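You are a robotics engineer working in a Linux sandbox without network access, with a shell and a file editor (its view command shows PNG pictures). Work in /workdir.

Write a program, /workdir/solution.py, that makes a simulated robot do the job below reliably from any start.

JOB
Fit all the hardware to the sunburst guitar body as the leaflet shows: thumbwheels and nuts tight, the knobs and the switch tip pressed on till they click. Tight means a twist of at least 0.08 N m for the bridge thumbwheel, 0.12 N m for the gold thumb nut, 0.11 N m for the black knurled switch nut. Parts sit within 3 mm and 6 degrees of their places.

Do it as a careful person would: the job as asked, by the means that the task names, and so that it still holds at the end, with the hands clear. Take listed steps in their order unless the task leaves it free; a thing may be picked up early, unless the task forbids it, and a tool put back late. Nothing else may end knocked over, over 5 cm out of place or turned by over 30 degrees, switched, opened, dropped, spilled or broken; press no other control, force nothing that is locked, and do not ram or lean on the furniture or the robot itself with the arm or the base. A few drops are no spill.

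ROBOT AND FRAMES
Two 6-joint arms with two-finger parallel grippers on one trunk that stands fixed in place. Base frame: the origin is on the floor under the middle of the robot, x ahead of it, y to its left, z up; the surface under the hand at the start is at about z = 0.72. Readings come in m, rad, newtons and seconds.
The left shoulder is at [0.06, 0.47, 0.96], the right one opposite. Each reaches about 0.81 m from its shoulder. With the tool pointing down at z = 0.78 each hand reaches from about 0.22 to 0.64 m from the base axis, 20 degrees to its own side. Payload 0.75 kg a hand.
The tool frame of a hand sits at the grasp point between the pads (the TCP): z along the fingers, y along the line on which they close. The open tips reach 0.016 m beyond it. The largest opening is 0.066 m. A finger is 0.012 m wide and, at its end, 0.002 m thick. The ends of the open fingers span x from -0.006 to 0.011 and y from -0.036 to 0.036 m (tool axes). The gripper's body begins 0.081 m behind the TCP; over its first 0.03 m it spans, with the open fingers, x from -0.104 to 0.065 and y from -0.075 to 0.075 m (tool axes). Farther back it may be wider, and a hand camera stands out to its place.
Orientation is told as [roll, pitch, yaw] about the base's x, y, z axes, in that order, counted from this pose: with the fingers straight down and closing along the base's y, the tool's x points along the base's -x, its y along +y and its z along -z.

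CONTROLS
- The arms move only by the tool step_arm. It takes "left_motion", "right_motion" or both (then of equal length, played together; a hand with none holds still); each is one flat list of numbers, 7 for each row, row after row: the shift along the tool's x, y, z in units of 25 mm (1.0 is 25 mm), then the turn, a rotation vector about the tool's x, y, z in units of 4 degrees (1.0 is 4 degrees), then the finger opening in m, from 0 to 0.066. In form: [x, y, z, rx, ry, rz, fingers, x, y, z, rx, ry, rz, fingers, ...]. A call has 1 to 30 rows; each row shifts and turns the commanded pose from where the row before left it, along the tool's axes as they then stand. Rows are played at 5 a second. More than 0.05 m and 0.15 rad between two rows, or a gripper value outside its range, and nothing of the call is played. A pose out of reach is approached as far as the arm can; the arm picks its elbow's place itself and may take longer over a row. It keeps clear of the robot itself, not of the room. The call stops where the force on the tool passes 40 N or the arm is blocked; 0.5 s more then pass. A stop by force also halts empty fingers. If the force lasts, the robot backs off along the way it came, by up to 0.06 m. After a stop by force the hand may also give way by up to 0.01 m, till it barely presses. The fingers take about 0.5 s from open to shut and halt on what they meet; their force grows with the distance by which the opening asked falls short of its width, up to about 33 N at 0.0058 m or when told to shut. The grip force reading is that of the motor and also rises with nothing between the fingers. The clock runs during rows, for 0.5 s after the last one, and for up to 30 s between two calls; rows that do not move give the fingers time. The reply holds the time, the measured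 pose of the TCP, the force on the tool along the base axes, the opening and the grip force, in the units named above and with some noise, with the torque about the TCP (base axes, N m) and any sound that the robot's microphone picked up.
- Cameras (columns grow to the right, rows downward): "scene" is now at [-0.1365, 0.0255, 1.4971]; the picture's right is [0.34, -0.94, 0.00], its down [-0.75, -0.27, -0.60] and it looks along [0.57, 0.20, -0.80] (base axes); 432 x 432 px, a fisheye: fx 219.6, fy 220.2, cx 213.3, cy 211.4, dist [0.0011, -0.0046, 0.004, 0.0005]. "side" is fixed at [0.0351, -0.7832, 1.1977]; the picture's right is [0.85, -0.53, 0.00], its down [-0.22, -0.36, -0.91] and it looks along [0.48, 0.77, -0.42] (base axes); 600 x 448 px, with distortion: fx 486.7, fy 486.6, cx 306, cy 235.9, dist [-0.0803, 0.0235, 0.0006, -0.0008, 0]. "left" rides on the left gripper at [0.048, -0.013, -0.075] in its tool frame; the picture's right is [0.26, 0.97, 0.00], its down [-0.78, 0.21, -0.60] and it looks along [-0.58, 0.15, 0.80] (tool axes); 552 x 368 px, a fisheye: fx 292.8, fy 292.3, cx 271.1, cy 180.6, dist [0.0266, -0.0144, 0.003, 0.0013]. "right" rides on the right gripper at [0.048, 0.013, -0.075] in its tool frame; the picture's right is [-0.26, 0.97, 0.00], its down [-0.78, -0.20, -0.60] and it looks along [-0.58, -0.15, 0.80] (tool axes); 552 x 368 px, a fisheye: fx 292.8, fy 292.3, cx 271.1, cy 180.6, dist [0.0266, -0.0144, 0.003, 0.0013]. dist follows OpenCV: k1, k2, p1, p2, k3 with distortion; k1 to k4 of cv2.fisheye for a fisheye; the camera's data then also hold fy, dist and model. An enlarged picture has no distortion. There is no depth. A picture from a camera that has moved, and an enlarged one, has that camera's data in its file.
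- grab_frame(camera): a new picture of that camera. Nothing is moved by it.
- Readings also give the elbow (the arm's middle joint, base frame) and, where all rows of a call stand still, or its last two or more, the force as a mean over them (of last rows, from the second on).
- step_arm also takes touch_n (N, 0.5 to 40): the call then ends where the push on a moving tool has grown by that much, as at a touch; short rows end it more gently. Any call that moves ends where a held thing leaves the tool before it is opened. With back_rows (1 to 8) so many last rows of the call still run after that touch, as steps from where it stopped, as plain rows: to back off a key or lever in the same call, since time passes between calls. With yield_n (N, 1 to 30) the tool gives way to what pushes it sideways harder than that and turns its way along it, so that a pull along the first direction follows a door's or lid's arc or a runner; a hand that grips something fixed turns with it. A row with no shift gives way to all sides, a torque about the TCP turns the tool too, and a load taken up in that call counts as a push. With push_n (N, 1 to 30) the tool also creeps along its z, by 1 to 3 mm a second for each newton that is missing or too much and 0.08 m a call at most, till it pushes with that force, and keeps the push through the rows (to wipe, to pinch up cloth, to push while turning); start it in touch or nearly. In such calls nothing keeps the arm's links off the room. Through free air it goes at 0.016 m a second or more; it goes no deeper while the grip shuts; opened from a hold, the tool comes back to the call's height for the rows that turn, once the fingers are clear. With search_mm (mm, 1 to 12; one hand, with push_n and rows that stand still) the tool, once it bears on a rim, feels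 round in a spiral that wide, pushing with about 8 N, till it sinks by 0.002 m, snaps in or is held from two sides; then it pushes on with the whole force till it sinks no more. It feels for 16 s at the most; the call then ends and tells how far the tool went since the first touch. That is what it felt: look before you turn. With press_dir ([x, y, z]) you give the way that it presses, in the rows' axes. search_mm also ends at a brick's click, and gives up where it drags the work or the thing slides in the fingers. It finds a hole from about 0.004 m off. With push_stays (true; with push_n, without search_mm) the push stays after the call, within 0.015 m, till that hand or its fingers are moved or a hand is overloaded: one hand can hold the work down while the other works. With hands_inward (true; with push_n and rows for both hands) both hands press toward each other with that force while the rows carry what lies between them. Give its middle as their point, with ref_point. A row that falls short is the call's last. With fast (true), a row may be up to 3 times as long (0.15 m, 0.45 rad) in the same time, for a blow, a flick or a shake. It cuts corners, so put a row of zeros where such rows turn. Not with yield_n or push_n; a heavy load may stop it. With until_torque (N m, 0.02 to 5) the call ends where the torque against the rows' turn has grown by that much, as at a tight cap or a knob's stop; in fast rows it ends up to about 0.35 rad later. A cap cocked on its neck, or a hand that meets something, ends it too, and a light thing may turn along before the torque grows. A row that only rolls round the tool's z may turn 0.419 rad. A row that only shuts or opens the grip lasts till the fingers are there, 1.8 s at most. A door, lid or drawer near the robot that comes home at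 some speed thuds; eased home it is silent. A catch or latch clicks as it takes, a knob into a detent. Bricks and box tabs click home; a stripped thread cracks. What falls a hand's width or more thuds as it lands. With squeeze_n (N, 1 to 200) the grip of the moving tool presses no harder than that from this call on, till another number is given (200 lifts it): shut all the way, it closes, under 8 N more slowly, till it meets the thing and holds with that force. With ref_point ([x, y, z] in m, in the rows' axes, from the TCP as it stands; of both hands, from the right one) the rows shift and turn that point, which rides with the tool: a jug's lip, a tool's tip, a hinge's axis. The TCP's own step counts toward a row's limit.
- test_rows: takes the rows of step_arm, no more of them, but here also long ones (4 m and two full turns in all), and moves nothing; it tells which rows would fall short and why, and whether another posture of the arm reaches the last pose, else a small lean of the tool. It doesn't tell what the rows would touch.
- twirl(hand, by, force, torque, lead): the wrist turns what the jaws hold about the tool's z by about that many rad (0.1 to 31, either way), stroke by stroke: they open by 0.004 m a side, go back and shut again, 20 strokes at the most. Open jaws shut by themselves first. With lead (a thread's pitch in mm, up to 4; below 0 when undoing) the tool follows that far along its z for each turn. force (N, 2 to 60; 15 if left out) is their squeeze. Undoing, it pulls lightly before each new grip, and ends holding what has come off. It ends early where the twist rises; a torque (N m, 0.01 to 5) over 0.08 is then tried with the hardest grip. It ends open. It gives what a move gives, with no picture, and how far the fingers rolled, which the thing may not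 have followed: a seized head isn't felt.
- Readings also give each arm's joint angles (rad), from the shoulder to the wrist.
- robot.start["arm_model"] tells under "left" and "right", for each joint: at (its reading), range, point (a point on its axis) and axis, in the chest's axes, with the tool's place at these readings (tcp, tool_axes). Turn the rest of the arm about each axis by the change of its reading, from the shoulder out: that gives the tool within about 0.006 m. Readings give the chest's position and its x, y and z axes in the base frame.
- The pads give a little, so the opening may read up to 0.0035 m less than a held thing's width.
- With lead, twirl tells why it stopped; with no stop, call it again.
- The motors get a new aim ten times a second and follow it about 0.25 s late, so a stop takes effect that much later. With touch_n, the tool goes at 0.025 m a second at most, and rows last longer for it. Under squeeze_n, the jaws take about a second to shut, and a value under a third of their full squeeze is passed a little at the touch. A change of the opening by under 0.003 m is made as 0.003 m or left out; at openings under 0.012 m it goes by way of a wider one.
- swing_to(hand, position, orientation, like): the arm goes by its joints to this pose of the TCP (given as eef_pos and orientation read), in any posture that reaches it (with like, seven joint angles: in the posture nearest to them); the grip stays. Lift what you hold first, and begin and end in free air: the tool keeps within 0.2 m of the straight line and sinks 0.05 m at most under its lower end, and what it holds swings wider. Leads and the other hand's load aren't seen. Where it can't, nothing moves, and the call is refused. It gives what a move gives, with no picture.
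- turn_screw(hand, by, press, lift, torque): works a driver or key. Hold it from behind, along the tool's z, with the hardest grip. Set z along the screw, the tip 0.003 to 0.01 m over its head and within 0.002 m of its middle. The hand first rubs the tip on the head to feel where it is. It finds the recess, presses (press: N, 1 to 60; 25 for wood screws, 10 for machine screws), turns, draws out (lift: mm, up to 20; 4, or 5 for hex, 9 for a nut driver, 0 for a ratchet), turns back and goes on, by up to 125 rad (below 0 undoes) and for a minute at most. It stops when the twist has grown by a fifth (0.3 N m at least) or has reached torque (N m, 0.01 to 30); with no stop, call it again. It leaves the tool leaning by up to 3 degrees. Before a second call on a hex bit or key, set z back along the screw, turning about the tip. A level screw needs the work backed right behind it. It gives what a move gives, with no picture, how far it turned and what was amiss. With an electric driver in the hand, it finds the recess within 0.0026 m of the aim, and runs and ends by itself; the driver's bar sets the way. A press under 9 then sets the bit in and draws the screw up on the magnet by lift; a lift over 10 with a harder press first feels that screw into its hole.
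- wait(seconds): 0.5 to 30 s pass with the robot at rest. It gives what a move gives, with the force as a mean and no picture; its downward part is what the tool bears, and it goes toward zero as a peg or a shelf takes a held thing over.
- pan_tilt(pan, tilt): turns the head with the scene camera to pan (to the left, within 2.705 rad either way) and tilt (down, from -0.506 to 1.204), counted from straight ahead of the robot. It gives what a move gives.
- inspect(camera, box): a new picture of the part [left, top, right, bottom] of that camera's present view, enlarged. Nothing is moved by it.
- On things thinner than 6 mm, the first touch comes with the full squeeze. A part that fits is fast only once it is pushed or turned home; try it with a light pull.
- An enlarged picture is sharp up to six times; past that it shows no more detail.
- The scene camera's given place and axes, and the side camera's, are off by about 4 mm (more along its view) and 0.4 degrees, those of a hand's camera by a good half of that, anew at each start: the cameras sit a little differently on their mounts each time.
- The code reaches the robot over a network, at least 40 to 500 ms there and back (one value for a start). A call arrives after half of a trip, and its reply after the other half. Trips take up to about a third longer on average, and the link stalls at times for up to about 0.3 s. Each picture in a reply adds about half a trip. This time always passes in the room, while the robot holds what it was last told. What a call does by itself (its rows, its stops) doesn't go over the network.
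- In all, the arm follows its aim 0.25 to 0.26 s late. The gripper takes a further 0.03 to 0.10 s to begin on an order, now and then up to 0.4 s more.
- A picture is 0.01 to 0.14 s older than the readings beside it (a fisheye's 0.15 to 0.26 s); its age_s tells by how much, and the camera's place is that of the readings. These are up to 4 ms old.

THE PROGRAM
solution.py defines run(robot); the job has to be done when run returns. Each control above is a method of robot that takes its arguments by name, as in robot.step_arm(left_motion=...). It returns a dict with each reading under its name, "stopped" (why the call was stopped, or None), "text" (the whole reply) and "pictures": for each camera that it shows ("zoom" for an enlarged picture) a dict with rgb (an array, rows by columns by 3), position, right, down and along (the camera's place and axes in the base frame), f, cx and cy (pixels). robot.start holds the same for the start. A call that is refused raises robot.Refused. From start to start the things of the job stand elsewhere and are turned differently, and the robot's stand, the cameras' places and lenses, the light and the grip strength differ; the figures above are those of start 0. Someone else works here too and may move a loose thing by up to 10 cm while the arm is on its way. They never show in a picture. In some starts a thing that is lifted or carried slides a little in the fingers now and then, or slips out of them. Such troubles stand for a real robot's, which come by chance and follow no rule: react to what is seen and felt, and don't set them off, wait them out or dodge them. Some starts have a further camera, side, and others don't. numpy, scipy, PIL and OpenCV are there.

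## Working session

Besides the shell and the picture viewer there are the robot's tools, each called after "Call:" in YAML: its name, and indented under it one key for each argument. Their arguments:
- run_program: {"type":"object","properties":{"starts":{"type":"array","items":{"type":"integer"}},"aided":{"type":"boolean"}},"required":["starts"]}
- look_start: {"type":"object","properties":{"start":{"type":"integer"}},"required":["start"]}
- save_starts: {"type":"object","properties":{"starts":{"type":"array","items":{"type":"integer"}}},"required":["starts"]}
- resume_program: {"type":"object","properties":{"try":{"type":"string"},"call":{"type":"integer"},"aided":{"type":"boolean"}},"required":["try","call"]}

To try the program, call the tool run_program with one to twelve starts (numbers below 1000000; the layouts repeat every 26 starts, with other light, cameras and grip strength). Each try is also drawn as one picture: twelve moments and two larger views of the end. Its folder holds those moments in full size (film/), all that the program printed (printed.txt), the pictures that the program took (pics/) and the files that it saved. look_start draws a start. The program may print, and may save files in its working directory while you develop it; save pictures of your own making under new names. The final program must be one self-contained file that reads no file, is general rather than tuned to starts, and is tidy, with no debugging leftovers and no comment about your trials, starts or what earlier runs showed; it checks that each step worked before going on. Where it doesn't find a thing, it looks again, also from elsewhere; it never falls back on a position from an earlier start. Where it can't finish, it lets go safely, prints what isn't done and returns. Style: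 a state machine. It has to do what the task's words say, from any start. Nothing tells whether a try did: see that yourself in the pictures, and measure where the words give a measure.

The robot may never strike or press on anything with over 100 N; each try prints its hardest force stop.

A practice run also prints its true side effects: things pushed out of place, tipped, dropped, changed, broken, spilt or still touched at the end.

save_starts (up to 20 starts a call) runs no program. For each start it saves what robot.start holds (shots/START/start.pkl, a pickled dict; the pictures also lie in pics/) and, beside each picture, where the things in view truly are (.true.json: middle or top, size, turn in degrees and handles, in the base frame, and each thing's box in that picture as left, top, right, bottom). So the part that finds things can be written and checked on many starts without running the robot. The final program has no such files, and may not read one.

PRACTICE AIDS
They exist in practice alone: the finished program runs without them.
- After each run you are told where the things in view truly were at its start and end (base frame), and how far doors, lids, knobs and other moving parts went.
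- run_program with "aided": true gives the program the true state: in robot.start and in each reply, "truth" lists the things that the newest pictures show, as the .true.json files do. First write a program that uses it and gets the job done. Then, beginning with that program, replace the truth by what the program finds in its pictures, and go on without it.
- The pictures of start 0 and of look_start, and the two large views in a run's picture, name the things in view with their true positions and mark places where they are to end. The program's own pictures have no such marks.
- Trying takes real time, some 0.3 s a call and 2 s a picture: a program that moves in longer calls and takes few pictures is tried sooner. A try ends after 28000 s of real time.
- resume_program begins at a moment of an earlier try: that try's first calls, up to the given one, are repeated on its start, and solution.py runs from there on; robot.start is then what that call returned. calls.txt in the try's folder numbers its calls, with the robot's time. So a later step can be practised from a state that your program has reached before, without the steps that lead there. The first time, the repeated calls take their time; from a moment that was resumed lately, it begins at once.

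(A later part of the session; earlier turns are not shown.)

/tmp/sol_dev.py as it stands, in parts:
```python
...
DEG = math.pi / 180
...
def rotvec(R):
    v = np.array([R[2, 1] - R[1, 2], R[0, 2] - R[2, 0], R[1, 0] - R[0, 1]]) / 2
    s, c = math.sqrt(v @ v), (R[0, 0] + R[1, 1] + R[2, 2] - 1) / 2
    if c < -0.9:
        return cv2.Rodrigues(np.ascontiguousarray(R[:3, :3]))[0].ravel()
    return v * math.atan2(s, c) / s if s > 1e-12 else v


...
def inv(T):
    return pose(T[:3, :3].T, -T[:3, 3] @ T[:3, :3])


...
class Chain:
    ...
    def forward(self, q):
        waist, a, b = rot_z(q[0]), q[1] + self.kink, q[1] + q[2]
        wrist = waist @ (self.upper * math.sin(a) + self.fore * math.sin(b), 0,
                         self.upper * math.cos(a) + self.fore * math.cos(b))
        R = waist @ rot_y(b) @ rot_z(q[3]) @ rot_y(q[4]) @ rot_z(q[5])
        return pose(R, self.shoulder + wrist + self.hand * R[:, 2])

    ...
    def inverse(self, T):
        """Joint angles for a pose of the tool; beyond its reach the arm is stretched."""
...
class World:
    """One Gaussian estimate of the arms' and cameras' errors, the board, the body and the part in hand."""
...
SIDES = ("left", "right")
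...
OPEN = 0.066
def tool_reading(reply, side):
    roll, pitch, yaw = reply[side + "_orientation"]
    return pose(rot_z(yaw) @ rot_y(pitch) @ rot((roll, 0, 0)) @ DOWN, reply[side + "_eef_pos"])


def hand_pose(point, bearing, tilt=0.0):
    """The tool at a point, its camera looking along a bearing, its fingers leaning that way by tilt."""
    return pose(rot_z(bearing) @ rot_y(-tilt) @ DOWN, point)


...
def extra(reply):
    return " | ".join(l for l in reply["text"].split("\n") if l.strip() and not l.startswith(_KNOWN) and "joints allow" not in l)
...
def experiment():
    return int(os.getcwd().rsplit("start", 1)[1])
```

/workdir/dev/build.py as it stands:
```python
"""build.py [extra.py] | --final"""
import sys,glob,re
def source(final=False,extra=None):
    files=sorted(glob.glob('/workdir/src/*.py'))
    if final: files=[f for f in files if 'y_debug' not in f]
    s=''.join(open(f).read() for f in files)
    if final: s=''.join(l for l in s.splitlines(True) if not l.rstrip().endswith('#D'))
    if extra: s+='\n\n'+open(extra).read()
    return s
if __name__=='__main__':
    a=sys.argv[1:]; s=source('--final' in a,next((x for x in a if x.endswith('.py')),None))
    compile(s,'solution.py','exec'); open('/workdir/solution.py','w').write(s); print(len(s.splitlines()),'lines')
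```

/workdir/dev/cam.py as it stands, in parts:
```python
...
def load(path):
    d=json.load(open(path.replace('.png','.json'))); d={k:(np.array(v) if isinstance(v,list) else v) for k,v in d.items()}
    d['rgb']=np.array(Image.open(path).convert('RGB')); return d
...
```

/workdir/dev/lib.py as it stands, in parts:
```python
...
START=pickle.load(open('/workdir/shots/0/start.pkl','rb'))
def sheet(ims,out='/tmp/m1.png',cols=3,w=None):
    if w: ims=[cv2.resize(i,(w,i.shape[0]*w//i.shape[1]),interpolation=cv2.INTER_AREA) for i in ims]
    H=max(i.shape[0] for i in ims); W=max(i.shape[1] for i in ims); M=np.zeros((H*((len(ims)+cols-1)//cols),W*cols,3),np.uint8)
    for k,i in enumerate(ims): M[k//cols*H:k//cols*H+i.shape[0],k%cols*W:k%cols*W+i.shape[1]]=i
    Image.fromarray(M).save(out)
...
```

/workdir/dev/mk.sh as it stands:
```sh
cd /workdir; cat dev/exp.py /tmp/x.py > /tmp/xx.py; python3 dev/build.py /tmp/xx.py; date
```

```bash
cd /workdir; for s in 7 33; do echo == $s; grep -E "PLAN|STATUS|TWIRL|^tool|held|grasp error|set down" runs/014_start$s/log.txt | grep -v blind | cut -c1-330; done
```

```text
== 7
PLAN thumbwheel right False 0.232 tilt 0 end [-102.   16.    0.]
grasp error [-1.2  1.7 -2.8  8.9 -2.4 -1.6]
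grasp error [-0.1 -0.5 -1.1 -1.7 -1.4 -1.7]
held True 0.0174 [-0.2 -0.  -1.6  4.8 11.4 -1. ]
set down [-0.2 -0.4  3.1 -2.6  3.2  2.4]
PLAN thumbwheel left True 0.000875 tilt 0 end [-37.1 102.    2. ]
grasp error [ 0.5  1.7 -5.2  7.1  1.1 -5.1]
grasp error [ 0.   0.9 -2.6  1.8  7.4  5. ]
held True 0.0176 [ -0.5  -0.1  -3.7  10.6 -17.9  13.7]
STATUS hover xyz [ 0.6  0.2 44.9] axis [-0.5  0.1] yaw 0.166
STATUS seen 30 xyz [-1.5  1.3 28.3] axis [-0.5 -0.6] yaw -0.203
STATUS seen 25 xyz [-2.2  0.6 22. ] axis [ 0.7 -0.3] yaw -0.301
STATUS seen 23 xyz [-1.8  0.4 21.1] axis [ 0.3 -0.2] yaw 0.145
STATUS seen 20 xyz [ 0.3  0.4 20.9] axis [-0.3 -0.1] yaw 0.0179
STATUS seen 17 xyz [ 0.3  0.2 15.4] axis [2.4 0.1] yaw 0.0318
STATUS seen 12 xyz [-0.9  0.1  8.3] axis [2.3 0.6] yaw 0.0749
STATUS seen 8 xyz [-0.3  0.1  7.4] axis [0.6 0.2] yaw 0.0722
STATUS seen 6 xyz [-0.3 -0.4  5.2] axis [0.7 0. ] yaw 0.113
TWIRL t 223 0.0658 0.332 None fingers rolled: 4.189 | strokes: 6 (-0.06 0.05 -0.05)
STATUS twirl 0 xyz [0.6 0.  4.2] axis [-2.2 -1.9] yaw -25.1
tool [ 6.   0.1 18.2]
TWIRL t 296 0.0655 3.07 None fingers rolled: 3.159 | strokes: 5 (0.13 0.17 -0.02)
STATUS twirl 1 xyz [1.  0.1 4.6] axis [-0.1 -0.4] yaw -25.1
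tool [-0.6  7.4 17.1]
TWIRL t 359 0.0655 3.03 None fingers rolled: 2.81 | strokes: 3 (-0.24 -0.08 -0.02)
STATUS twirl 2 xyz [1.  0.  4.1] axis [-0.   0.2] yaw -25.1
tool [-0.   7.6 17.2]
TWIRL t 426 0.0039 -0.867 the grip shut on nothing fingers rolled: 2.793 | strokes: 3 | stopped: the grip shut on nothing (0.2 0.04 -0.02)
STATUS twirl 3 xyz [ 0.3 -0.5  5.5] axis [-1.5  1.4] yaw -25.1
tool [ 2.3  2.  26.5]
STATUS released xyz [ 0.1 -0.7  3.8] axis [1.1 1.4] yaw -25.1
STATUS left xyz [ 0.  -0.8  4.2] axis [1.1 1.2] yaw -25.1
== 33
PLAN tailpiece right False 0.268 tilt 8 end [-54.  28.   0.]
grasp error [-2.7 -0.1 -5.1 14.6  9.7 -7.3]
grasp error [-2.6  0.  -1.7  9.3  6.7  3.4]
held True 0.0181 [-2.8 -0.3 -1.8 14.  -6.6  0.6]
set down [ 1.8  0.2  0.1  6.8 -1.2 -5.5]
PLAN tailpiece left True 0.307 tilt 0 end [  0.  149.2   3. ]
grasp error [-0.7  4.4 -9.8 22.2 28.4 10.7]
grasp error [ 1.4 -0.5  0.5 -7.4  3.1  1.9]
held True 0.0181 [ -0.4   0.8   0.2 -46.3   7.5   4.7]
STATUS hover xyz [-1.5  0.2 47.8] axis [0.  0.8] yaw 0.193
STATUS seen 31 xyz [ 1.3 -1.2 32.3] axis [-0.4  0.7] yaw 0.0166
STATUS seen 26 xyz [ 0.3  0.  25.3] axis [-0.   0.3] yaw 0.125
STATUS seen 24 xyz [ 0.2 -0.3 25.2] axis [-0.   0.4] yaw 0.127
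STATUS seen 21 xyz [ 0.1  0.2 20.8] axis [-0.3 -0.2] yaw 0.01
STATUS seen 18 xyz [ 0.4  0.5 17.8] axis [-0.3 -0. ] yaw -0.331
STATUS seen 12 xyz [-0.1  0.1 10.5] axis [ 0.3 -0.1] yaw -0.0167
STATUS seen 6 xyz [-0.4  0.2  4.5] axis [ 0.3 -0. ] yaw 0.256
STATUS seen 2 xyz [ 0.8 -0.1  3.3] axis [-0.8  0. ] yaw 0.0625
STATUS released xyz [ 0.5 -0.1  3.2] axis [-0.3 -0.9] yaw 0.0703
STATUS left xyz [0.6 0.  3. ] axis [-0.4 -1. ] yaw 0.0347
PLAN thumb nut right False 6.87e-07 tilt 0 end [-102.   16.    0.]
grasp error [-3.8 -0.3 -7.   1.4 19.7  9. ]
grasp error [-3.2 -0.3 -2.4  0.9  8.5  2.5]
held True 0.0142 [-3.4 -0.1 -3.1  6.1  1.9 -6.6]
set down [-2.7  1.   1.7 -1.2  8.6  3.7]
PLAN thumb nut left True 0.86 tilt 0 end [-41.1 149.2  15. ]
grasp error [-2.3 -1.  -0.4 -0.4  2.  -0.4]
grasp error [-3.4  0.9 -2.2 11.   8.5 -5.1]
held True 0.0143 [-2.8  0.1 -2.   8.8 -1.1 -7.7]
STATUS hover xyz [ 0.4  1.6 47.8] axis [-0.5  0.5] yaw 0.852
STATUS seen 31 xyz [-1.2  1.6 27.9] axis [ 0.2 -0.2] yaw 0.13
STATUS seen 26 xyz [-0.4 -0.1 24.3] axis [ 0.4 -0.2] yaw 0.0145
STATUS seen 24 xyz [-0.4 -0.2 22.2] axis [0.1 0.1] yaw 0.262
STATUS seen 21 xyz [-0.3 -0.3 22.2] axis [0.1 0.2] yaw 0.0316
STATUS seen 19 xyz [-0.3 -0.4 22.2] axis [0.1 0.1] yaw 0.0233
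STATUS seen 17 xyz [ 0.1 -0.4 21.8] axis [-0.  -0.1] yaw -0.153
TWIRL t 326 0.0076 0.379 the grip shut on nothing fingers rolled: 4.311 | strokes: 3 | stopped: the grip shut on nothing (-0.03 0.08 -0.02)
STATUS twirl 0 xyz [-4.3 11.4 11.6] axis [ 1.7 -2.7] yaw -67.3
tool [-3.9 10.  27. ]
STATUS released xyz [-4.3 11.4 11.6] axis [ 1.7 -2.7] yaw -67.3
STATUS left xyz [-4.3 11.4 11.6] axis [ 1.7 -2.7] yaw -67.3
```

```bash
cd /workdir; for s in 59 85 111; do echo == $s; grep -E "PLAN|STATUS|TWIRL|^tool|held|click|Sound|sound" runs/014_start$s/log.txt | grep -v blind | cut -c1-250; done; grep -A62 "STATUS hover" runs/014_start7/log.txt | grep -E "^left|blind" | cut -c1-170; cat runs/014_start7/calls.txt | tail -22
```

```text
== 59
PLAN black pickup left True 0.61 tilt 8 end [ -0.   46.1 -14. ]
held True 0.0374 [-0.1 -0.1 -4.   3.1  2.4 -0.8]
STATUS hover xyz [-0.9  1.1 12.8] axis [ 0.5 -1. ] yaw 0.0938
STATUS seen 9 xyz [-2.2  1.9  2.1] axis [ 0.4 -0.7] yaw -0.0042
STATUS seen 4 xyz [-2.4  1.9  0.8] axis [ 0.2 -0.2] yaw -0.0818
STATUS seen 2 xyz [-0.3  0.9  1.2] axis [ 0.3 -0.2] yaw 0.179
STATUS seen -1 xyz [-0.8  0.1 -3. ] axis [-0.1  0. ] yaw 0.0763
STATUS seen -4 xyz [-0.7 -0.  -4.4] axis [ 0.1 -0.3] yaw 0.0922
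STATUS seen -10 xyz [ -0.7  -0.1 -10. ] axis [ 0.  -0.1] yaw 0.0134
STATUS seen -14 xyz [ -1.    0.  -13.4] axis [ 0.1 -0.1] yaw 0.0376
STATUS seen -17 xyz [ -0.7  -0.2 -13.9] axis [ 0.4 -0.1] yaw -0.222
STATUS released xyz [ -0.3   0.1 -13.7] axis [ 0.4 -0.1] yaw -0.204
STATUS left xyz [ -0.4   0.1 -13.7] axis [ 0.3 -0.2] yaw -0.214
PLAN copper coil left True 2.25 tilt 20 end [  0.   0. -14.]
held True 0.0151 [  1.7  -0.6   1.3  26.4 -15.2   6.6]
STATUS hover xyz [ 1.9 -1.3 17.2] axis [-0.6  0.7] yaw -0.316
STATUS seen 9 xyz [ 1.4 -3.3 -0.2] axis [-0.3  0.8] yaw 0.569
STATUS seen 4 xyz [-1.6 -0.5  1.1] axis [ 0.2 -0.6] yaw 0.168
STATUS seen 2 xyz [-1.5 -0.3 -0.2] axis [ 0.5 -0.5] yaw 0.054
STATUS seen -1 xyz [-2.1  0.5  0.3] axis [0.3 0.1] yaw -0.155
STATUS seen -4 xyz [-1.8  0.6 -0.1] axis [ 0.7 -0.2] yaw 0.169
STATUS seen -10 xyz [ 0.   0.2 -7.9] axis [ 0.2 -0.2] yaw -0.243
STATUS seen -14 xyz [-0.2  0.6 -8.2] axis [ 0.2 -0.3] yaw 0.209
STATUS seen -17 xyz [ -1.7   0.4 -11. ] axis [ 0.3 -0.4] yaw 0.247
STATUS released xyz [-6.3  1.6 -6.2] axis [13.8  0.1] yaw 0.397
STATUS left xyz [-6.3  1.6 -5.7] axis [13.9  0.1] yaw 0.356
PLAN pickup ring left True 1.07 tilt 10 end [ 0.  46.1  0. ]
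held True 0.0454 [ 0.7 -0.1 -1.9  6.3 -1.3 -1.4]
STATUS hover xyz [ 1.5 -2.  32.3] axis [-0.2  0.4] yaw -0.122
STATUS seen 22 xyz [ 0.2 -0.  20.8] axis [-0.3  0.1] yaw -0.243
STATUS seen 17 xyz [ 0.8 -0.9 13.8] axis [-0.3 -0. ] yaw 0.212
STATUS seen 15 xyz [ 0.3 -1.1 13.2] axis [-0.3  0.2] yaw 0.0912
STATUS seen 12 xyz [ 0.2 -0.6 11.4] axis [0.1 0.3] yaw 0.124
STATUS seen 8 xyz [-0.1  0.   6.1] axis [ 0.3 -0.1] yaw -0.132
STATUS seen 3 xyz [-0.3  0.1  0.3] axis [-0.2 -0.1] yaw -0.19
STATUS seen 0 xyz [-0.9  0.1  0.2] axis [ 0.1 -0.2] yaw 0.266
STATUS released xyz [-1.   1.8  0. ] axis [-0.2 -0.1] yaw 0.29
STATUS left xyz [-1.1  1.9  0.2] axis [-0.2 -0.2] yaw 0.318
== 85
PLAN amber knob right False 0.000915 tilt 0 end [-102.   16.    0.]
held True 0.0218 [ -1.2  -0.1  -3.2  17.9  -3.9 -16.7]
PLAN amber knob left True 0.000166 tilt 0 end [-88.1  48.    2. ]
held True 0.0228 [ -2.    0.1  -3.5  -3.8 -15.8  -1.6]
STATUS hover xyz [ 0.9 -0.1 38.1] axis [-0.2  0.2] yaw -0.0042
STATUS seen 22 xyz [-0.3 -0.3 21.8] axis [-0.1  0.1] yaw -0.0388
STATUS seen 17 xyz [ 0.3 -0.5 17.4] axis [-0.3  0.2] yaw -0.0173
STATUS seen 15 xyz [-0.4 -0.2 13. ] axis [0.1 0.2] yaw -0.0194
STATUS seen 12 xyz [-0.1 -0.2 11.3] axis [ 0.1 -0.2] yaw 0.0756
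STATUS seen 10 xyz [-0.4 -0.4  8.6] axis [-0.  -0.2] yaw -0.0239
STATUS seen 8 xyz [-0.5 -0.3  7.2] axis [0.1 0. ] yaw -0.127
STATUS seen 5 xyz [-0.2 -0.1  4.9] axis [-0.1 -0. ] yaw 0.277
STATUS seen 2 xyz [ 0.2 -0.1  4.9] axis [-0.1 -0. ] yaw -0.24
STATUS seen 0 xyz [ 0.7 -0.3  4.6] axis [-0.2  0. ] yaw -0.125
STATUS seen -3 xyz [ 0.1 -0.1  3.9] axis [-0.2 -0.1] yaw 0.157
STATUS seen -6 xyz [ 0.7 -0.3  2.4] axis [0.7 0.2] yaw 0.096
STATUS released xyz [ 0.4 -0.   4.3] axis [-0.6  0. ] yaw 0.164
STATUS left xyz [-0.4  0.5  3.6] axis [-0.3 -0.1] yaw 0.164
PLAN jack right False 0.205 tilt 8 end [-54.  28.   0.]
held True 0.0202 [ -2.7   0.1  -4.9  -6.4 -15.7   1.6]
PLAN jack left True 0.206 tilt 8 end [-88.7 186.3 -18. ]
held True 0.0202 [ -2.8   0.2  -5.3  -6.3 -19.8  -1.8]
STATUS hover xyz [ 0.4  1.3 25. ] axis [-0.6  0.2] yaw 0.259
STATUS seen 9 xyz [-1.6  0.5  8.5] axis [0.1 0.2] yaw -0.222
STATUS seen 4 xyz [-0.5  0.8  2. ] axis [ 0.4 -0.1] yaw 0.0784
STATUS seen 2 xyz [0.2 0.1 1.8] axis [0.1 0. ] yaw -0.212
STATUS seen -1 xyz [-0.2 -0.2 -1.9] axis [0.2 0.2] yaw -0.0754
STATUS seen -4 xyz [-0.5 -0.4 -4.3] axis [ 0.  -0.2] yaw 0.0196
STATUS seen -10 xyz [ -0.5  -0.7 -10.4] axis [-0.2 -0.2] yaw -0.0731
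STATUS seen -18 xyz [  0.9  -0.7 -15. ] axis [-0.1  0. ] yaw -0.096
STATUS seen -21 xyz [  1.3  -0.7 -15. ] axis [-0.1  0.3] yaw 0.242
STATUS released xyz [  1.4  -0.4 -17.4] axis [-0.4 -0.1] yaw 0.313
STATUS left xyz [  1.1   0.2 -17.4] axis [-0.4 -0.1] yaw 0.313
== 111
PLAN washer right True 0.207 tilt 8 end [ 86.2 -90.9   2.5]
held True 0.0315 [ -1.7   0.1  -5.3 -23.3  -3.4   5.5]
STATUS hover xyz [-0.3  1.  38.6] axis [ 0.7 -0.1] yaw 0.389
STATUS seen 26 xyz [-4.4  0.5 17.3] axis [ 1.3 -0.1] yaw 0.144
STATUS seen 15 xyz [-3.8  0.   9.3] axis [ 0.3 -0.2] yaw -0.332
STATUS seen 12 xyz [-3.1 -1.3  7.1] axis [ 0.7 -0.3] yaw -0.154
STATUS seen 10 xyz [-2.4 -0.9  7. ] axis [ 0.5 -0.1] yaw -0.0608
STATUS seen 7 xyz [ 1.5 -1.7  6.9] axis [-1.5 -1.1] yaw -0.0493
STATUS seen 3 xyz [ 1.6 -1.5  4.9] axis [-0.7 -0. ] yaw -0.208
STATUS released xyz [ 5.  -3.3  5.8] axis [-1.3  0.4] yaw 0.032
STATUS left xyz [ 5.  -3.3  5.8] axis [-1.3  0.4] yaw 0.032
left t 132 8 miss [ 0.   2.  -1.5  2.3 -4.3 -3.5] dq [  0.6  -3.9  13.2   5.5 -10.4   1.4] F [ 0.  -0.3  2.8] gap 0.0176 None  
STATUS blind 30 xyz [-1.5  1.5 28.5] axis [-0.1 -0.3] yaw -0.186
left t 134 3 miss [-0.9  1.5 -2.6  6.1  3.2 -5.4] dq [-0.2  3.   4.3  1.9 -0.6  4.5] F [-4.2  5.4  0. ] gap 0.0176 None  
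STATUS blind 25 xyz [-1.8  0.5 22.4] axis [ 0.4 -0.1] yaw -0.312
left t 135 3 miss [-0.9  1.5 -1.9  4.3  6.5  2.7] dq [ 1.5  2.4  2.8 -2.5  2.3 -0. ] F [ 4.2 -4.1 -1.1] gap 0.0176 None  
STATUS blind 23 xyz [-1.8  0.4 21.1] axis [0.4 0.1] yaw 0.146
left t 136 2 miss [ 0.4 -0.1  1.  -3.2 -2.9 -0. ] dq [ 0.4 -3.6  2.9  0.3 -3.7  0.2] F [-3.2  3.7  4.3] gap 0.0176 None  
STATUS blind 20 xyz [ 0.4  0.2 21.1] axis [-0.3  0. ] yaw 0.00695
left t 138 3 miss [ 0.5 -0.2 -1.5  0.5  0.3  0.5] dq [ 0.4  4.4 -3.1  0.1 -0.7 -0.2] F [-4.6  3.1  3. ] gap 0.0174 None  
STATUS blind 17 xyz [ 0.5  0.2 15.6] axis [ 0. -0.] yaw 0.0314
left t 140 7 miss [-0.4  0.6 -3.8  2.4  7.5  1.5] dq [ 1.9  8.5 -2.3 -4.7  0.4  2.5] F [ 7.3 -8.  -4.2] gap 0.0168 None  
STATUS blind 12 xyz [-0.7  0.1  8.4] axis [0.4 0.2] yaw 0.0831
left t 142 7 miss [ 0.   0.3 -0.8  2.   1.9  1.5] dq [ 0.5  2.5 -2.  -0.3  2.3 -0.8] F [ 5.7 -7.1 -3.1] gap 0.0168 None  
STATUS blind 8 xyz [-0.2  0.2  7.3] axis [0.2 0. ] yaw 0.0783
left t 143 2 miss [-0.3 -0.2 -0.8  0.8 -1.   2. ] dq [-1.2  1.3  0.5  1.6 -1.7 -4.1] F [ 4.7 -6.4 -4.2] gap 0.0168 None  
STATUS blind 6 xyz [-0.1 -0.3  5.2] axis [-0.  -0.1] yaw 0.119
78 136.2 s inspect
79 137.5 s step_arm
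80 137.6 s inspect
81 139.7 s step_arm
82 139.8 s inspect
83 141.9 s step_arm
84 142.0 s inspect
85 143.1 s step_arm
86 143.2 s inspect
87 222.6 s twirl
88 222.6 s inspect
89 295.7 s twirl
90 295.8 s inspect
91 359.4 s twirl
92 359.5 s inspect
93 426.4 s twirl
94 426.5 s inspect
95 428.0 s step_arm
96 428.1 s inspect
97 430.1 s step_arm
98 430.1 s grab_frame
99 430.3 s inspect
```

```bash
cd /workdir; grep -B1 -A7 -E "STATUS seen (5|0) " runs/014_start85/log.txt | grep -E "^left" | cut -c1-260;  grep -E "^left" runs/014_start85/log.txt | grep -v "None  $" | cut -c1-400
cat > /tmp/x.py <<'E'
def run(robot):
    world=World(robot.start); rng=np.random.default_rng(experiment()); data=[]
    C={s:tool_reading(robot.start,s) for s in SIDES}; ch=world.chain
    def call(paths,tag):
        kw={}
        for s in SIDES:
            rows=[]
            for q in paths[s]:
                T=ch[s].forward(q); st=inv(C[s])@T; rows+=[*(st[:3,3]/.025),*(rotvec(st)/(4*DEG)),OPEN]; C[s]=T
            kw[s+'_motion']=[float(v) for v in rows]
        r=robot.step_arm(**kw); note(r,paths,tag)
    def note(r,paths,tag):
        data.append((tag,r['clock'],r['stopped'],{s:(np.array(paths[s]),ch[s].inverse(tool_reading(r,s)),r[s+'_joint angles'],r[s+'_contact_force'],r[s+'_moment']) for s in SIDES},extra(r)))
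        pickle.dump(data,open('data.pkl','wb'))
    def to(goal,n,tag,rest=1):
        a={s:ch[s].inverse(C[s]) for s in SIDES}
        call({s:[a[s]+(goal[s]-a[s])*k/n for k in range(1,n+1)]+[goal[s]]*rest for s in SIDES},tag)
    for d,tilt,b in ((.33,0,.3),(.46,0,.5),(.57,0,.6),(.66,28,.55)):
        q0={}
        for s,own in zip(SIDES,(1,-1)):
            p=ch[s].shoulder+d*np.array([math.cos(b),-own*math.sin(b),0]); p[2]=.87; q0[s]=ch[s].inverse(hand_pose(p,-own*b,tilt*DEG))
        to(q0,20,'go'); sg=np.array([1,1,-1,1,-1,1]) if d!=.46 else np.ones(6)
        for k in [*range(1,7),*range(5,-7,-1),*range(-5,5)]:
            to({s:q0[s]+sg*k*np.array([3,4,3,3,3,3])*1e-3 for s in SIDES},1,'stair')
        note(robot.wait(seconds=3),{s:[ch[s].inverse(C[s])] for s in SIDES},'wait')
        for i in range(14):
            to({s:q0[s]+rng.uniform(-1,1,6)*.035 for s in SIDES},int(rng.choice([1,3,6])),'rand',int(rng.choice([0,1,3])))
E
sh dev/mk.sh
```

```text
left t 142 2 miss [-0.  -0.2  2.8 -2.1 -0.8 -4. ] dq [-0.2 -5.7  0.7 -0.3  2.6  4. ] F [-5.3  8.6  7.1] gap 0.0228 None  
left t 144 5 miss [ 0.1 -0.6  4.6 -3.2 -2.  -1.9] dq [-0.5 -8.4 -0.6 -0.   5.1  1.6] F [-4.7  6.  16.7] gap 0.0228 None  
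left t 146 6 miss [-0.  -0.1  6.9 -1.9 -0.6  3.2] dq [  0.1 -12.4  -0.8  -0.9  11.4  -2.4] F [-8.2 10.  23.5] gap 0.0228 None  heard: snap
left t 148 7 miss [ 0.4 -1.3  7.6 -1.9 -2.6  2.3] dq [ -1.1 -10.2  -8.    0.9  15.3  -3.2] F [-4.1  5.1 -2.6] gap 0.0228 stopped in row 7 (left hand): the force on the tool passed its limit at 40 N (the readings are from after the stop); the commanded pose is 
left offsets [ 0.1 -0.5  0.8 -2.3 -2.9 -1.6] mount [ 44.6  -9.9 -73.4] [ 2.3  1.8  3.2 -3.   3.6 -0.9] board [426.2 -37.2 728.9 -11.4] body [426.2 -31.2 -12.8]
left t 146 6 miss [-0.  -0.1  6.9 -1.9 -0.6  3.2] dq [  0.1 -12.4  -0.8  -0.9  11.4  -2.4] F [-8.2 10.  23.5] gap 0.0228 None  heard: snap
left t 148 7 miss [ 0.4 -1.3  7.6 -1.9 -2.6  2.3] dq [ -1.1 -10.2  -8.    0.9  15.3  -3.2] F [-4.1  5.1 -2.6] gap 0.0228 stopped in row 7 (left hand): the force on the tool passed its limit at 40 N (the readings are from after the stop); the commanded pose is now the measured one  stops so far: 1, the hardest at 40 N | stopped in row 7 (left hand): the force on the tool passed its limit at 40 N (t
left t 150 4 miss [-0.1 -0.8 -0.3 -4.  -3.2  0.9] dq [-1.2 -0.9  2.8  0.7 -6.8 -2.6] F [ 2.6 -4.6  3.1] gap 0.0317 None  stops so far: 1, the hardest at 40 N
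left t 152 6 miss [  1.7  -1.3   4.5 -11.5  -8.3  -0.7] dq [ 0.9 -9.7  2.   1.2 -6.5  0.9] F [ 2.2 -1.2 -2.8] gap 0.0317 None  stops so far: 1, the hardest at 40 N
left t 159 29 miss [ -2.   -1.9  -3.1 -27.4  -7.9  -3.2] dq [ 15.5  -3.7  13.8 -26.9  -4.2  21. ] F [4.7 2.7 2.1] gap 0.0317 None  stops so far: 1, the hardest at 40 N
left t 160 2 miss [ -2.9   0.   -4.2 -16.2  15.4   5. ] dq [ 9.1  7.5  6.8 -6.5  7.   5.2] F [0.  0.5 2.3] gap 0.0317 None  stops so far: 1, the hardest at 40 N
left t 201 29 miss [ -4.1   5.2 -12.8  23.8  11.9  -5.6] dq [-2.1  8.8 26.5  3.  -8.9  2.3] F [-3.8  6.6  1.3] gap 0.0269 None  stops so far: 1, the hardest at 40 N
left t 202 2 miss [ 0.1 -0.4 -3.5  3.6 -3.5  5.2] dq [-2.2  7.  -1.1  6.1 -4.4 -9.4] F [-3.1  5.7  2. ] gap 0.0269 None  stops so far: 1, the hardest at 40 N
left t 204 5 miss [-0.9  0.3 -6.5  6.9  0.2 -3.9] dq [-2.3 10.9  2.1  4.  -7.1 -0.1] F [ 0.8 -0.6  1. ] gap 0.0269 None  stops so far: 1, the hardest at 40 N
left t 206 2 miss [-0.8  1.  -5.1  1.6  4.  -3.8] dq [ 0.8  5.4  7.6 -3.1 -9.5  5.6] F [ 0.3 -0.6  1.6] gap 0.0269 None  stops so far: 1, the hardest at 40 N
left t 208 5 miss [ 0.   0.1 -0.4 -0.   2.2  0.8] dq [ 0.8  1.2 -0.9 -2.1  1.   0.8] F [-4.   5.4  4.2] gap 0.0202 None  stops so far: 1, the hardest at 40 N
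left t 210 6 miss [-0.8  1.8 -8.7 10.1  6.4  5.4] dq [ 0.4 13.4  4.4  0.8 -5.7 -5.5] F [ 2.  -1.3 -4.2] gap 0.0202 None  stops so far: 1, the hardest at 40 N
left t 213 9 miss [-0.9 -0.   3.2 -6.8 -0.6  6.9] dq [ -0.  -10.2   3.7  -4.5   1.2  -4.4] F [ 4.4 -3.9 -1.5] gap 0.0202 None  stops so far: 1, the hardest at 40 N
left t 214 5 miss [ 0.6  0.1  2.6 -8.5 -5.   1.4] dq [ 2.2 -9.1  5.2 -2.6 -5.8  2.3] F [ 1.1 -1.5  2.3] gap 0.0202 None  stops so far: 1, the hardest at 40 N
left t 217 9 miss [-0.6  1.6 -0.4 -1.1  0.9 -3.5] dq [ 2.4 -3.3  7.4 -2.5 -4.5  7.5] F [0.9 0.2 1.9] gap 0.0202 None  stops so far: 1, the hardest at 40 N
left t 219 5 miss [ 0.4  0.8 -1.9  6.3  2.9  1.9] dq [ 0.9  6.6 -3.5  2.9  3.7 -2.8] F [-2.5  3.1  1.6] gap 0.0202 None  stops so far: 1, the hardest at 40 N
left t 220 2 miss [ 0.2 -0.1 -0.2  1.1  1.5 -3.5] dq [ 0.7  1.7 -2.3 -1.2  2.4  5.1] F [ 3.2 -3.3 -1.7] gap 0.0202 None  stops so far: 1, the hardest at 40 N
left t 221 2 miss [-0.2 -0.  -1.  -4.5 -1.8 -1.5] dq [ 0.4 -0.1  5.  -2.2 -9.6  3. ] F [ 1.5 -1.1  2.2] gap 0.0202 None  stops so far: 1, the hardest at 40 N
left t 223 2 miss [-0.6  0.  -0.3 -0.1 -3.2  0.5] dq [-2.2 -1.2  3.7  4.2 -4.5 -5.8] F [ 2.6 -2.7  2.1] gap 0.0202 None  stops so far: 1, the hardest at 40 N
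left t 224 5 miss [-0.8 -0.1 -0.4  3.6 -1.6 -1.1] dq [-3.6  0.6  0.7  5.8  0.5 -6.5] F [ 2.2 -3.8  3.6] gap 0.0202 None  stops so far: 1, the hardest at 40 N
left t 227 6 miss [ 0.2 -1.   3.  -0.7 -0.6 -1.2] dq [-1.2 -5.4 -4.1 -0.6  8.6  0.7] F [-3.4  4.  10.8] gap 0.0202 None  stops so far: 1, the hardest at 40 N
left t 229 6 miss [  0.3  -1.1   5.9 -12.5  -4.9   4.3] dq [  0.8 -16.8   4.6  -6.9  -0.4   1.4] F [-8.3  6.4 25.1] gap 0.0202 None  stops so far: 1, the hardest at 40 N
left t 230 4 miss [ 0.6 -0.4  0.  -0.2 -4.2  1.3] dq [-1.1  0.4 -0.5  5.3 -2.8 -6.3] F [-6.8  6.4 23. ] gap 0.023 None  stops so far: 1, the hardest at 40 N
left t 233 6 miss [ -1.8   2.6 -11.8   8.9  11.1  -3.5] dq [  2.5  24.4   8.3  -3.5 -18.9   7.7] F [-0.5  0.2 -4.5] gap 0.0233 None  stops so far: 1, the hardest at 40 N
1577 lines
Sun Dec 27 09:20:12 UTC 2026
```

Call:
run_program:
  starts: [11,35]

```text
start 11: the program crashed; ended at 124 s after 80 calls; force stops 0; side effects: none; picture: runs/015_start11/film.png
truly, at the start (base frame, m): cream twin-coil pickup middle [0.678, 0.265, 0.742], turned -65.0 degrees; pickup ring middle [0.69, 0.368, 0.733], turned -90.0 degrees; black twin-coil pickup middle [0.407, 0.268, 0.742], turned -103.0 degrees; pickup ring middle [0.575, 0.368, 0.733], turned -90.0 degrees; narrow copper coil middle [0.491, 0.284, 0.742], turned -150.0 degrees; white coil cover middle [0.46, 0.368, 0.736], turned -90.0 degrees; six-saddle bridge middle [0.615, -0.332, 0.736], turned 0.0 degrees; gold tailpiece middle [0.67, -0.415, 0.735], turned -90.0 degrees; cream switch washer middle [0.485, -0.305, 0.738], turned -90.0 degrees; barrel jack middle [0.552, -0.473, 0.743], turned -55.0 degrees; bridge thumbwheel middle [0.475, -0.338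, 0.732], turned -42.0 degrees; gold thumb nut middle [0.704, -0.297, 0.735], turned 34.0 degrees; bridge thumbwheel middle [0.448, -0.406, 0.732], turned 107.0 degrees; gold thumb nut middle [0.597, -0.451, 0.735], turned 152.0 degrees; amber speed knob middle [0.403, -0.315, 0.736], turned -15.0 degrees; amber speed knob middle [0.404, -0.427, 0.736], turned 59.0 degrees
truly, at the end (base frame, m): cream twin-coil pickup middle [0.678, 0.265, 0.742], turned -65.0 degrees; pickup ring middle [0.69, 0.368, 0.733], turned -90.0 degrees; black twin-coil pickup middle [0.407, 0.268, 0.742], turned -103.0 degrees; pickup ring middle [0.575, 0.368, 0.733], turned -90.0 degrees; narrow copper coil middle [0.491, 0.284, 0.742], turned -150.0 degrees; white coil cover middle [0.46, 0.368, 0.736], turned -90.0 degrees; six-saddle bridge middle [0.615, -0.332, 0.736], turned 0.0 degrees; gold tailpiece middle [0.67, -0.415, 0.735], turned -90.0 degrees; cream switch washer middle [0.485, -0.305, 0.738], turned -90.0 degrees; barrel jack middle [0.552, -0.473, 0.743], turned -55.0 degrees; bridge thumbwheel middle [0.475, -0.338, 0.732], turned -42.0 degrees; gold thumb nut middle [0.704, -0.297, 0.735], turned 34.0 degrees; bridge thumbwheel middle [0.448, -0.406, 0.732], turned 107.0 degrees; gold thumb nut middle [0.597, -0.451, 0.735], turned 152.0 degrees; amber speed knob middle [0.403, -0.315, 0.736], turned -15.0 degrees; amber speed knob middle [0.404, -0.427, 0.736], turned 59.0 degrees
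Traceback (most recent call last):
  File "solution.py", line 1577, in run
    to({s:q0[s]+rng.uniform(-1,1,6)*.035 for s in SIDES},int(rng.choice([1,3,6])),'rand',int(rng.choice([0,1,3])))
    ~~^^^^^^^^^^^^^^^^^^^^^^^^^^^^^^^^^^^^^^^^^^^^^^^^^^^^^^^^^^^^^^^^^^^^^^^^^^^^^^^^^^^^^^^^^^^^^^^^^^^^^^^^^^^^
  File "solution.py", line 1567, in to
    call({s:[a[s]+(goal[s]-a[s])*k/n for k in range(1,n+1)]+[goal[s]]*rest for s in SIDES},tag)
    ~~~~^^^^^^^^^^^^^^^^^^^^^^^^^^^^^^^^^^^^^^^^^^^^^^^^^^^^^^^^^^^^^^^^^^^^^^^^^^^^^^^^^^^^^^^
  File "solution.py", line 1561, in call
    r=robot.step_arm(**kw); note(r,paths,tag)
Refused: row 1 steps farther than a row can; nothing moved

start 35: the program crashed; ended at 152 s after 121 calls; force stops 0; side effects: none; picture: runs/015_start35/film.png
truly, at the start (base frame, m): cream twin-coil pickup middle [0.677, 0.264, 0.742], turned 146.0 degrees; pickup ring middle [0.69, 0.368, 0.733], turned -90.0 degrees; black twin-coil pickup middle [0.521, 0.263, 0.742], turned 156.0 degrees; pickup ring middle [0.534, 0.385, 0.733], turned 60.0 degrees; narrow copper coil middle [0.432, 0.252, 0.742], turned 96.0 degrees; white coil cover middle [0.419, 0.368, 0.736], turned -179.0 degrees; six-saddle bridge middle [0.67, -0.34, 0.736], turned -90.0 degrees; gold tailpiece middle [0.699, -0.397, 0.735], turned 126.0 degrees; cream switch washer middle [0.485, -0.305, 0.738], turned -90.0 degrees; barrel jack middle [0.585, -0.448, 0.743], turned -69.0 degrees; bridge thumbwheel middle [0.715, -0.298, 0.732], turned -97.0 degrees; gold thumb nut middle [0.424, -0.319, 0.735], turned -9.0 degrees; bridge thumbwheel middle [0.636, -0.3, 0.732], turned 24.0 degrees; gold thumb nut middle [0.665, -0.479, 0.735], turned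 -18.0 degrees; amber speed knob middle [0.496, -0.373, 0.736], turned 70.0 degrees; amber speed knob middle [0.439, -0.375, 0.736], turned 162.0 degrees
truly, at the end (base frame, m): cream twin-coil pickup middle [0.677, 0.264, 0.742], turned 146.0 degrees; pickup ring middle [0.69, 0.368, 0.733], turned -90.0 degrees; black twin-coil pickup middle [0.521, 0.263, 0.742], turned 156.0 degrees; pickup ring middle [0.534, 0.385, 0.733], turned 60.0 degrees; narrow copper coil middle [0.432, 0.252, 0.742], turned 96.0 degrees; white coil cover middle [0.419, 0.368, 0.736], turned -179.0 degrees; six-saddle bridge middle [0.67, -0.34, 0.736], turned -90.0 degrees; gold tailpiece middle [0.699, -0.397, 0.735], turned 126.0 degrees; cream switch washer middle [0.485, -0.305, 0.738], turned -90.0 degrees; barrel jack middle [0.585, -0.448, 0.743], turned -69.0 degrees; bridge thumbwheel middle [0.715, -0.298, 0.732], turned -97.0 degrees; gold thumb nut middle [0.424, -0.319, 0.735], turned -9.0 degrees; bridge thumbwheel middle [0.636, -0.3, 0.732], turned 24.0 degrees; gold thumb nut middle [0.665, -0.479, 0.735], turned -18.0 degrees; amber speed knob middle [0.496, -0.373, 0.736], turned 70.0 degrees; amber speed knob middle [0.439, -0.375, 0.736], turned 162.0 degrees
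Traceback (most recent call last):
  File "solution.py", line 1577, in run
    to({s:q0[s]+rng.uniform(-1,1,6)*.035 for s in SIDES},int(rng.choice([1,3,6])),'rand',int(rng.choice([0,1,3])))
    ~~^^^^^^^^^^^^^^^^^^^^^^^^^^^^^^^^^^^^^^^^^^^^^^^^^^^^^^^^^^^^^^^^^^^^^^^^^^^^^^^^^^^^^^^^^^^^^^^^^^^^^^^^^^^^
  File "solution.py", line 1567, in to
    call({s:[a[s]+(goal[s]-a[s])*k/n for k in range(1,n+1)]+[goal[s]]*rest for s in SIDES},tag)
    ~~~~^^^^^^^^^^^^^^^^^^^^^^^^^^^^^^^^^^^^^^^^^^^^^^^^^^^^^^^^^^^^^^^^^^^^^^^^^^^^^^^^^^^^^^^
  File "solution.py", line 1561, in call
    r=robot.step_arm(**kw); note(r,paths,tag)
Refused: row 1 steps farther than a row can; nothing moved
```

```bash
cd /workdir; cat > /tmp/a.py <<'E'
import pickle,numpy as np,sys
import matplotlib; matplotlib.use('Agg'); import matplotlib.pyplot as P
f,ax=P.subplots(6,2,figsize=(16,12))
for c,(run,side) in enumerate((('015_start35','left'),('015_start11','right'))):
    D=pickle.load(open(f'/workdir/runs/{run}/data.pkl','rb'))
    qc=np.array([d[3][side][0][-1] for d in D]); q=np.array([d[3][side][1] for d in D]); dq=np.diff(q,axis=0,prepend=q[:1])
    for j in range(6):
        lag=(qc-q)[:,j]*1e3; ax[j,c].plot(lag,'k-',lw=.5); ax[j,c].scatter(range(len(lag)),lag,c=np.where(dq[:,j]>7e-4,'r',np.where(dq[:,j]<-7e-4,'b','gray')),s=14); ax[j,c].grid()
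P.tight_layout(); P.savefig('/tmp/m1.png',dpi=90)
E
python3 /tmp/a.py 2>&1 | tail -1
```

```text
ModuleNotFoundError: No module named 'matplotlib'
```

View /tmp/m1.png

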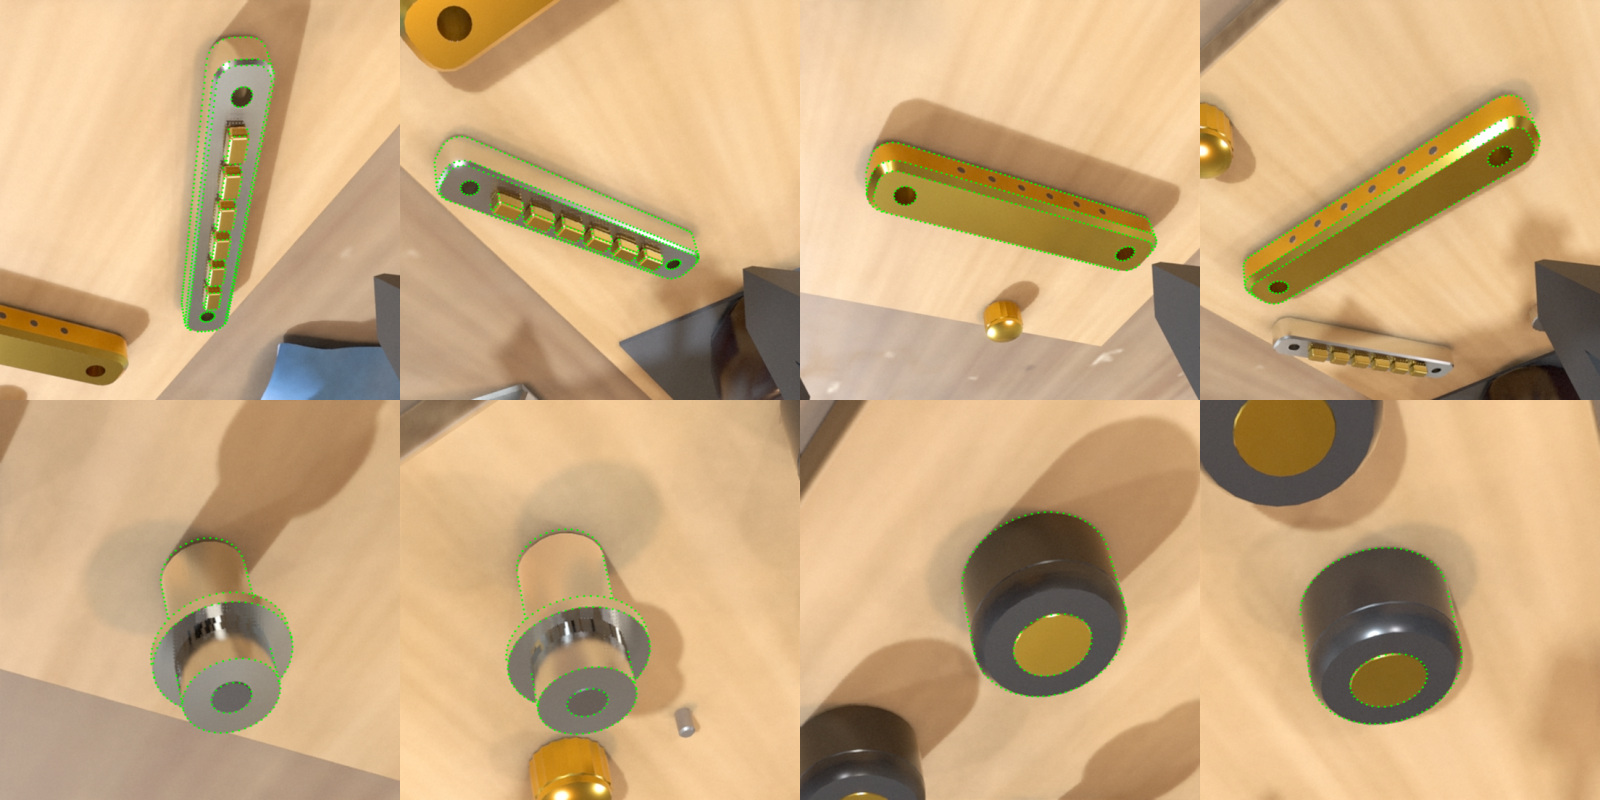

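```bash
cd /workdir; cat > /tmp/a.py <<'E'
import pickle,numpy as np,sys
for run,side in (('015_start35','left'),('015_start11','right')):
    D=pickle.load(open(f'/workdir/runs/{run}/data.pkl','rb'))
    qc=np.array([d[3][side][0][-1] for d in D]); q=np.array([d[3][side][1] for d in D]); dq=np.diff(q,axis=0,prepend=q[:1])
    st=[i for i,d in enumerate(D) if d[0]=='go']+[len(D)]
    for a,b in list(zip(st,st[1:]))[(0 if side=='left' else 1):]:
        print(run,side,q[a].round(2),'rows',''.join(str(len(d[3][side][0])) for d in D[a+30:b]))
        for j in range(6) if a>0 else (1,2): print(j,' '.join('%.0f%s'%((qc-q)[i,j]*1e3,'+' if dq[i,j]>7e-4 else "'" if dq[i,j]<-7e-4 else '') for i in range(a,b)))
E
python3 /tmp/a.py
```

```text
015_start35 left [-0.3   0.12  2.11 -0.02  0.92  0.  ] rows 66132724194241
1 -11 -7 -3 1 5 6+ 9+ 5 0+ -4 -7' -9' -8' -10' -11' -10' -9' -6' -10 -6 -1' 3 5+ 6+ 10 9+ 7+ 9+ 7+ 7 -11' -12' 11+ -13' -10' -4' -5+ 11 10+ -11' 9+ 12+ -11' 0+
2 2 -1 -4 -7 -6' -8' -8' -5 -1 2 1+ -1+ -0+ 0+ 0+ 2+ -0+ -1+ 2 -1 -5+ -5' -5' -6' -9 -9' -9' -10' -6' -5' 3+ -10' 1+ 5+ -1+ -10' -0+ -1+ -12' -8' -5' 1+ -10' 0'
015_start35 left [-0.49  0.47  1.55 -0.01  1.12  0.01] rows 64749941447713
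0 -6' -3 -1+ 4' 1+ 3+ 0+ -3 -3' -5' -4' -2' -4' -3' -2' -2' -4' -3' -3' -0 3 2+ 1+ 3+ 4+ 1+ 2+ 2+ -0+ -0 -2' -2' 1+ -1+ -5' 3+ 1+ -4' -4' -1' 1+ 0+ -1+ -7'
1 8+ 10+ 10+ 9+ 11+ 12+ 9+ 4+ 1 -3 -7 -11 -15 -18' -15' -16' -12' -15' -14' -9' -4' -1 2+ 8' 11+ 13+ 15+ 16+ 15+ 14+ 5+ 12+ -12' -12' -3+ 14+ -14' 17+ -2+ 14+ 9+ 9' -17' -12'
2 -7' -4 -3+ 1 0+ -1+ -0+ -1' -5+ -6' -5' -8 -5' -3' -4' -6' -8' -10 -5' -3 -5+ -2+ -1+ -1+ -3+ -4+ -5+ -3+ -2+ -4+ -9' -4' 0+ -13' 0+ 1+ -11' -14 -3' 0+ -8' 0+ -5' 0+
3 11' 13+ 16 11+ 15' 11+ 14 11+ 9' 10' 13' 8+ 8' 8' 7' 7' 9' 7' 6' 10' 11+ 14 14+ 12+ 13+ 15+ 14+ 14+ 12+ 13' 10+ 13 10+ 9+ 11' 7' 16+ 14+ 5' 6' 15+ 11' 14+ 19+
4 2+ 6' 6+ 2+ 6' 6+ 2+ -4+ -2' -5 -5' -6' -9 -10' -5' -7 -1' -2' -5+ -2 3' 5+ -4+ -3+ -1+ -2+ 2' 5 4+ 3+ 2+ -4+ -5' -5' 0+ -0+ -6' 0' -4' 3+ 0+ 1+ -7 -8'
5 -6' -6+ -4+ -4+ -6+ -5+ -9+ -4' -6' -9 -8' -6' -7' -9 -9' -3' -3' -5' -6' -3 -2+ -3+ -2+ -0+ 3 -9+ -5' -5+ -6+ -7+ -3' -0+ -7' -1+ -5' 0+ -13' -3+ -6+ 2+ -11' -9' -7+ -8'
015_start35 left [-0.6   0.89  0.78 -0.    1.47 -0.  ] rows 96
0 -2' 1 2+ 4+ 2+ 4+ 2+ -1 -3 -2' -5 -4' -2' -5 -5' -3' -5' -3' -5' -2 1 1+ 2+ 1+ 2+ 3+ 3+ 2+ 3+ 2 -2' 3+
1 7+ 5+ 5+ 7+ 13' 9+ 15' 10+ 5+ 0+ -4 -8 -11' -15 -16' -18' -20' -19' -21' -16' -10' -7+ -1' 4 5+ 11' 10+ 12+ 11+ 12 -19' -17'
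2 -2' 3' 2' 2' -6+ -6' -13+ -9' -7+ -4 -0 -10+ -10+ -4' -4+ -4+ -2+ -5+ -2 -6+ -11+ -4' -11+ -14 -4' -9+ -4' -8+ -5' -8+ -9 -5'
3 3' 6 9 9+ 12 10+ 13 10 7 4 10' 6+ 3 9' 6 3 6' 3 6' 8 11 12+ 11+ 13+ 12+ 11+ 9+ 12 12+ 12 1' 3'
4 -5+ -12+ -13' -9' -7' -1' 1' 3 5+ 7 3+ 5+ 9' -2+ 1 5 3+ 4+ -4+ -1' -2' -7+ -5' -4' -8 -6' -7' -7' -9' -5' 8+ -9'
5 1+ 2+ -0+ 1+ -1+ 2 -1+ -4 -5' -1' -6+ -6' -5' -6' -8' -6' -6' -5' -7 -5 -2 -0+ 2 1+ 2+ 3+ 4+ 3+ 4+ 3 -2' 4+
015_start11 right [0.5  0.47 1.55 0.   1.13 0.01] rows 47963
0 1+ 1+ 3+ 2+ 3+ 5 4+ 1 -2 -4' -2' -2' -0' -2' -4' -3' -3' -2' -2' 1 4 2+ 1+ 2+ 5 3+ 4+ 2+ 4 4 1+ -5' 1 2+ -3'
1 2+ 4+ 4+ 4+ 5+ 5+ 7+ 2+ -2 -5 -9 -14 -16' -18' -18' -17' -19' -21' -21' -16' -11' -8 -3' 1 5 8 9+ 9+ 9+ 9 -11 1 -19' -1 -3'
2 -1' 4' 6+ 8+ 9+ 11+ 8+ 5 1 -3+ -4' -3' -4' -6 -7' -9' -9' -7' -5' -2 0 4' 1+ 4 5+ 5+ 4+ 5+ 6+ 4+ -1' -7' -8' 5+ -12'
3 -0+ 3 0+ 5' 2+ 1+ 1+ -2 -0' 0' -2 -3' -1' -3' -2' -3' -2' -3' -1' 2 -1+ 2 2+ 1+ -2+ 1 0+ 3 2+ 2 -2' 7+ 2+ 3+ -1+
4 -4+ -2 -2+ 1 -0+ -1+ 1+ -4+ -4' -2' -5 -8 -8' -3' -2' -3' -5 -8 -10' -9+ -3' -0 0+ -3+ -3+ -1+ -2+ -0+ -3+ -2' -5' 1+ -7+ -8' -4+
5 -5+ -5+ -3 -5+ -1' 1+ 1+ -1' -5+ -7' -4' -4' -5' 1' -3+ -2' -6 -6' -2' 1 5 4+ 1+ 2+ 7' 5+ -1+ -3+ 1' 0 -1+ -9' -5' 6+ -9'
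```

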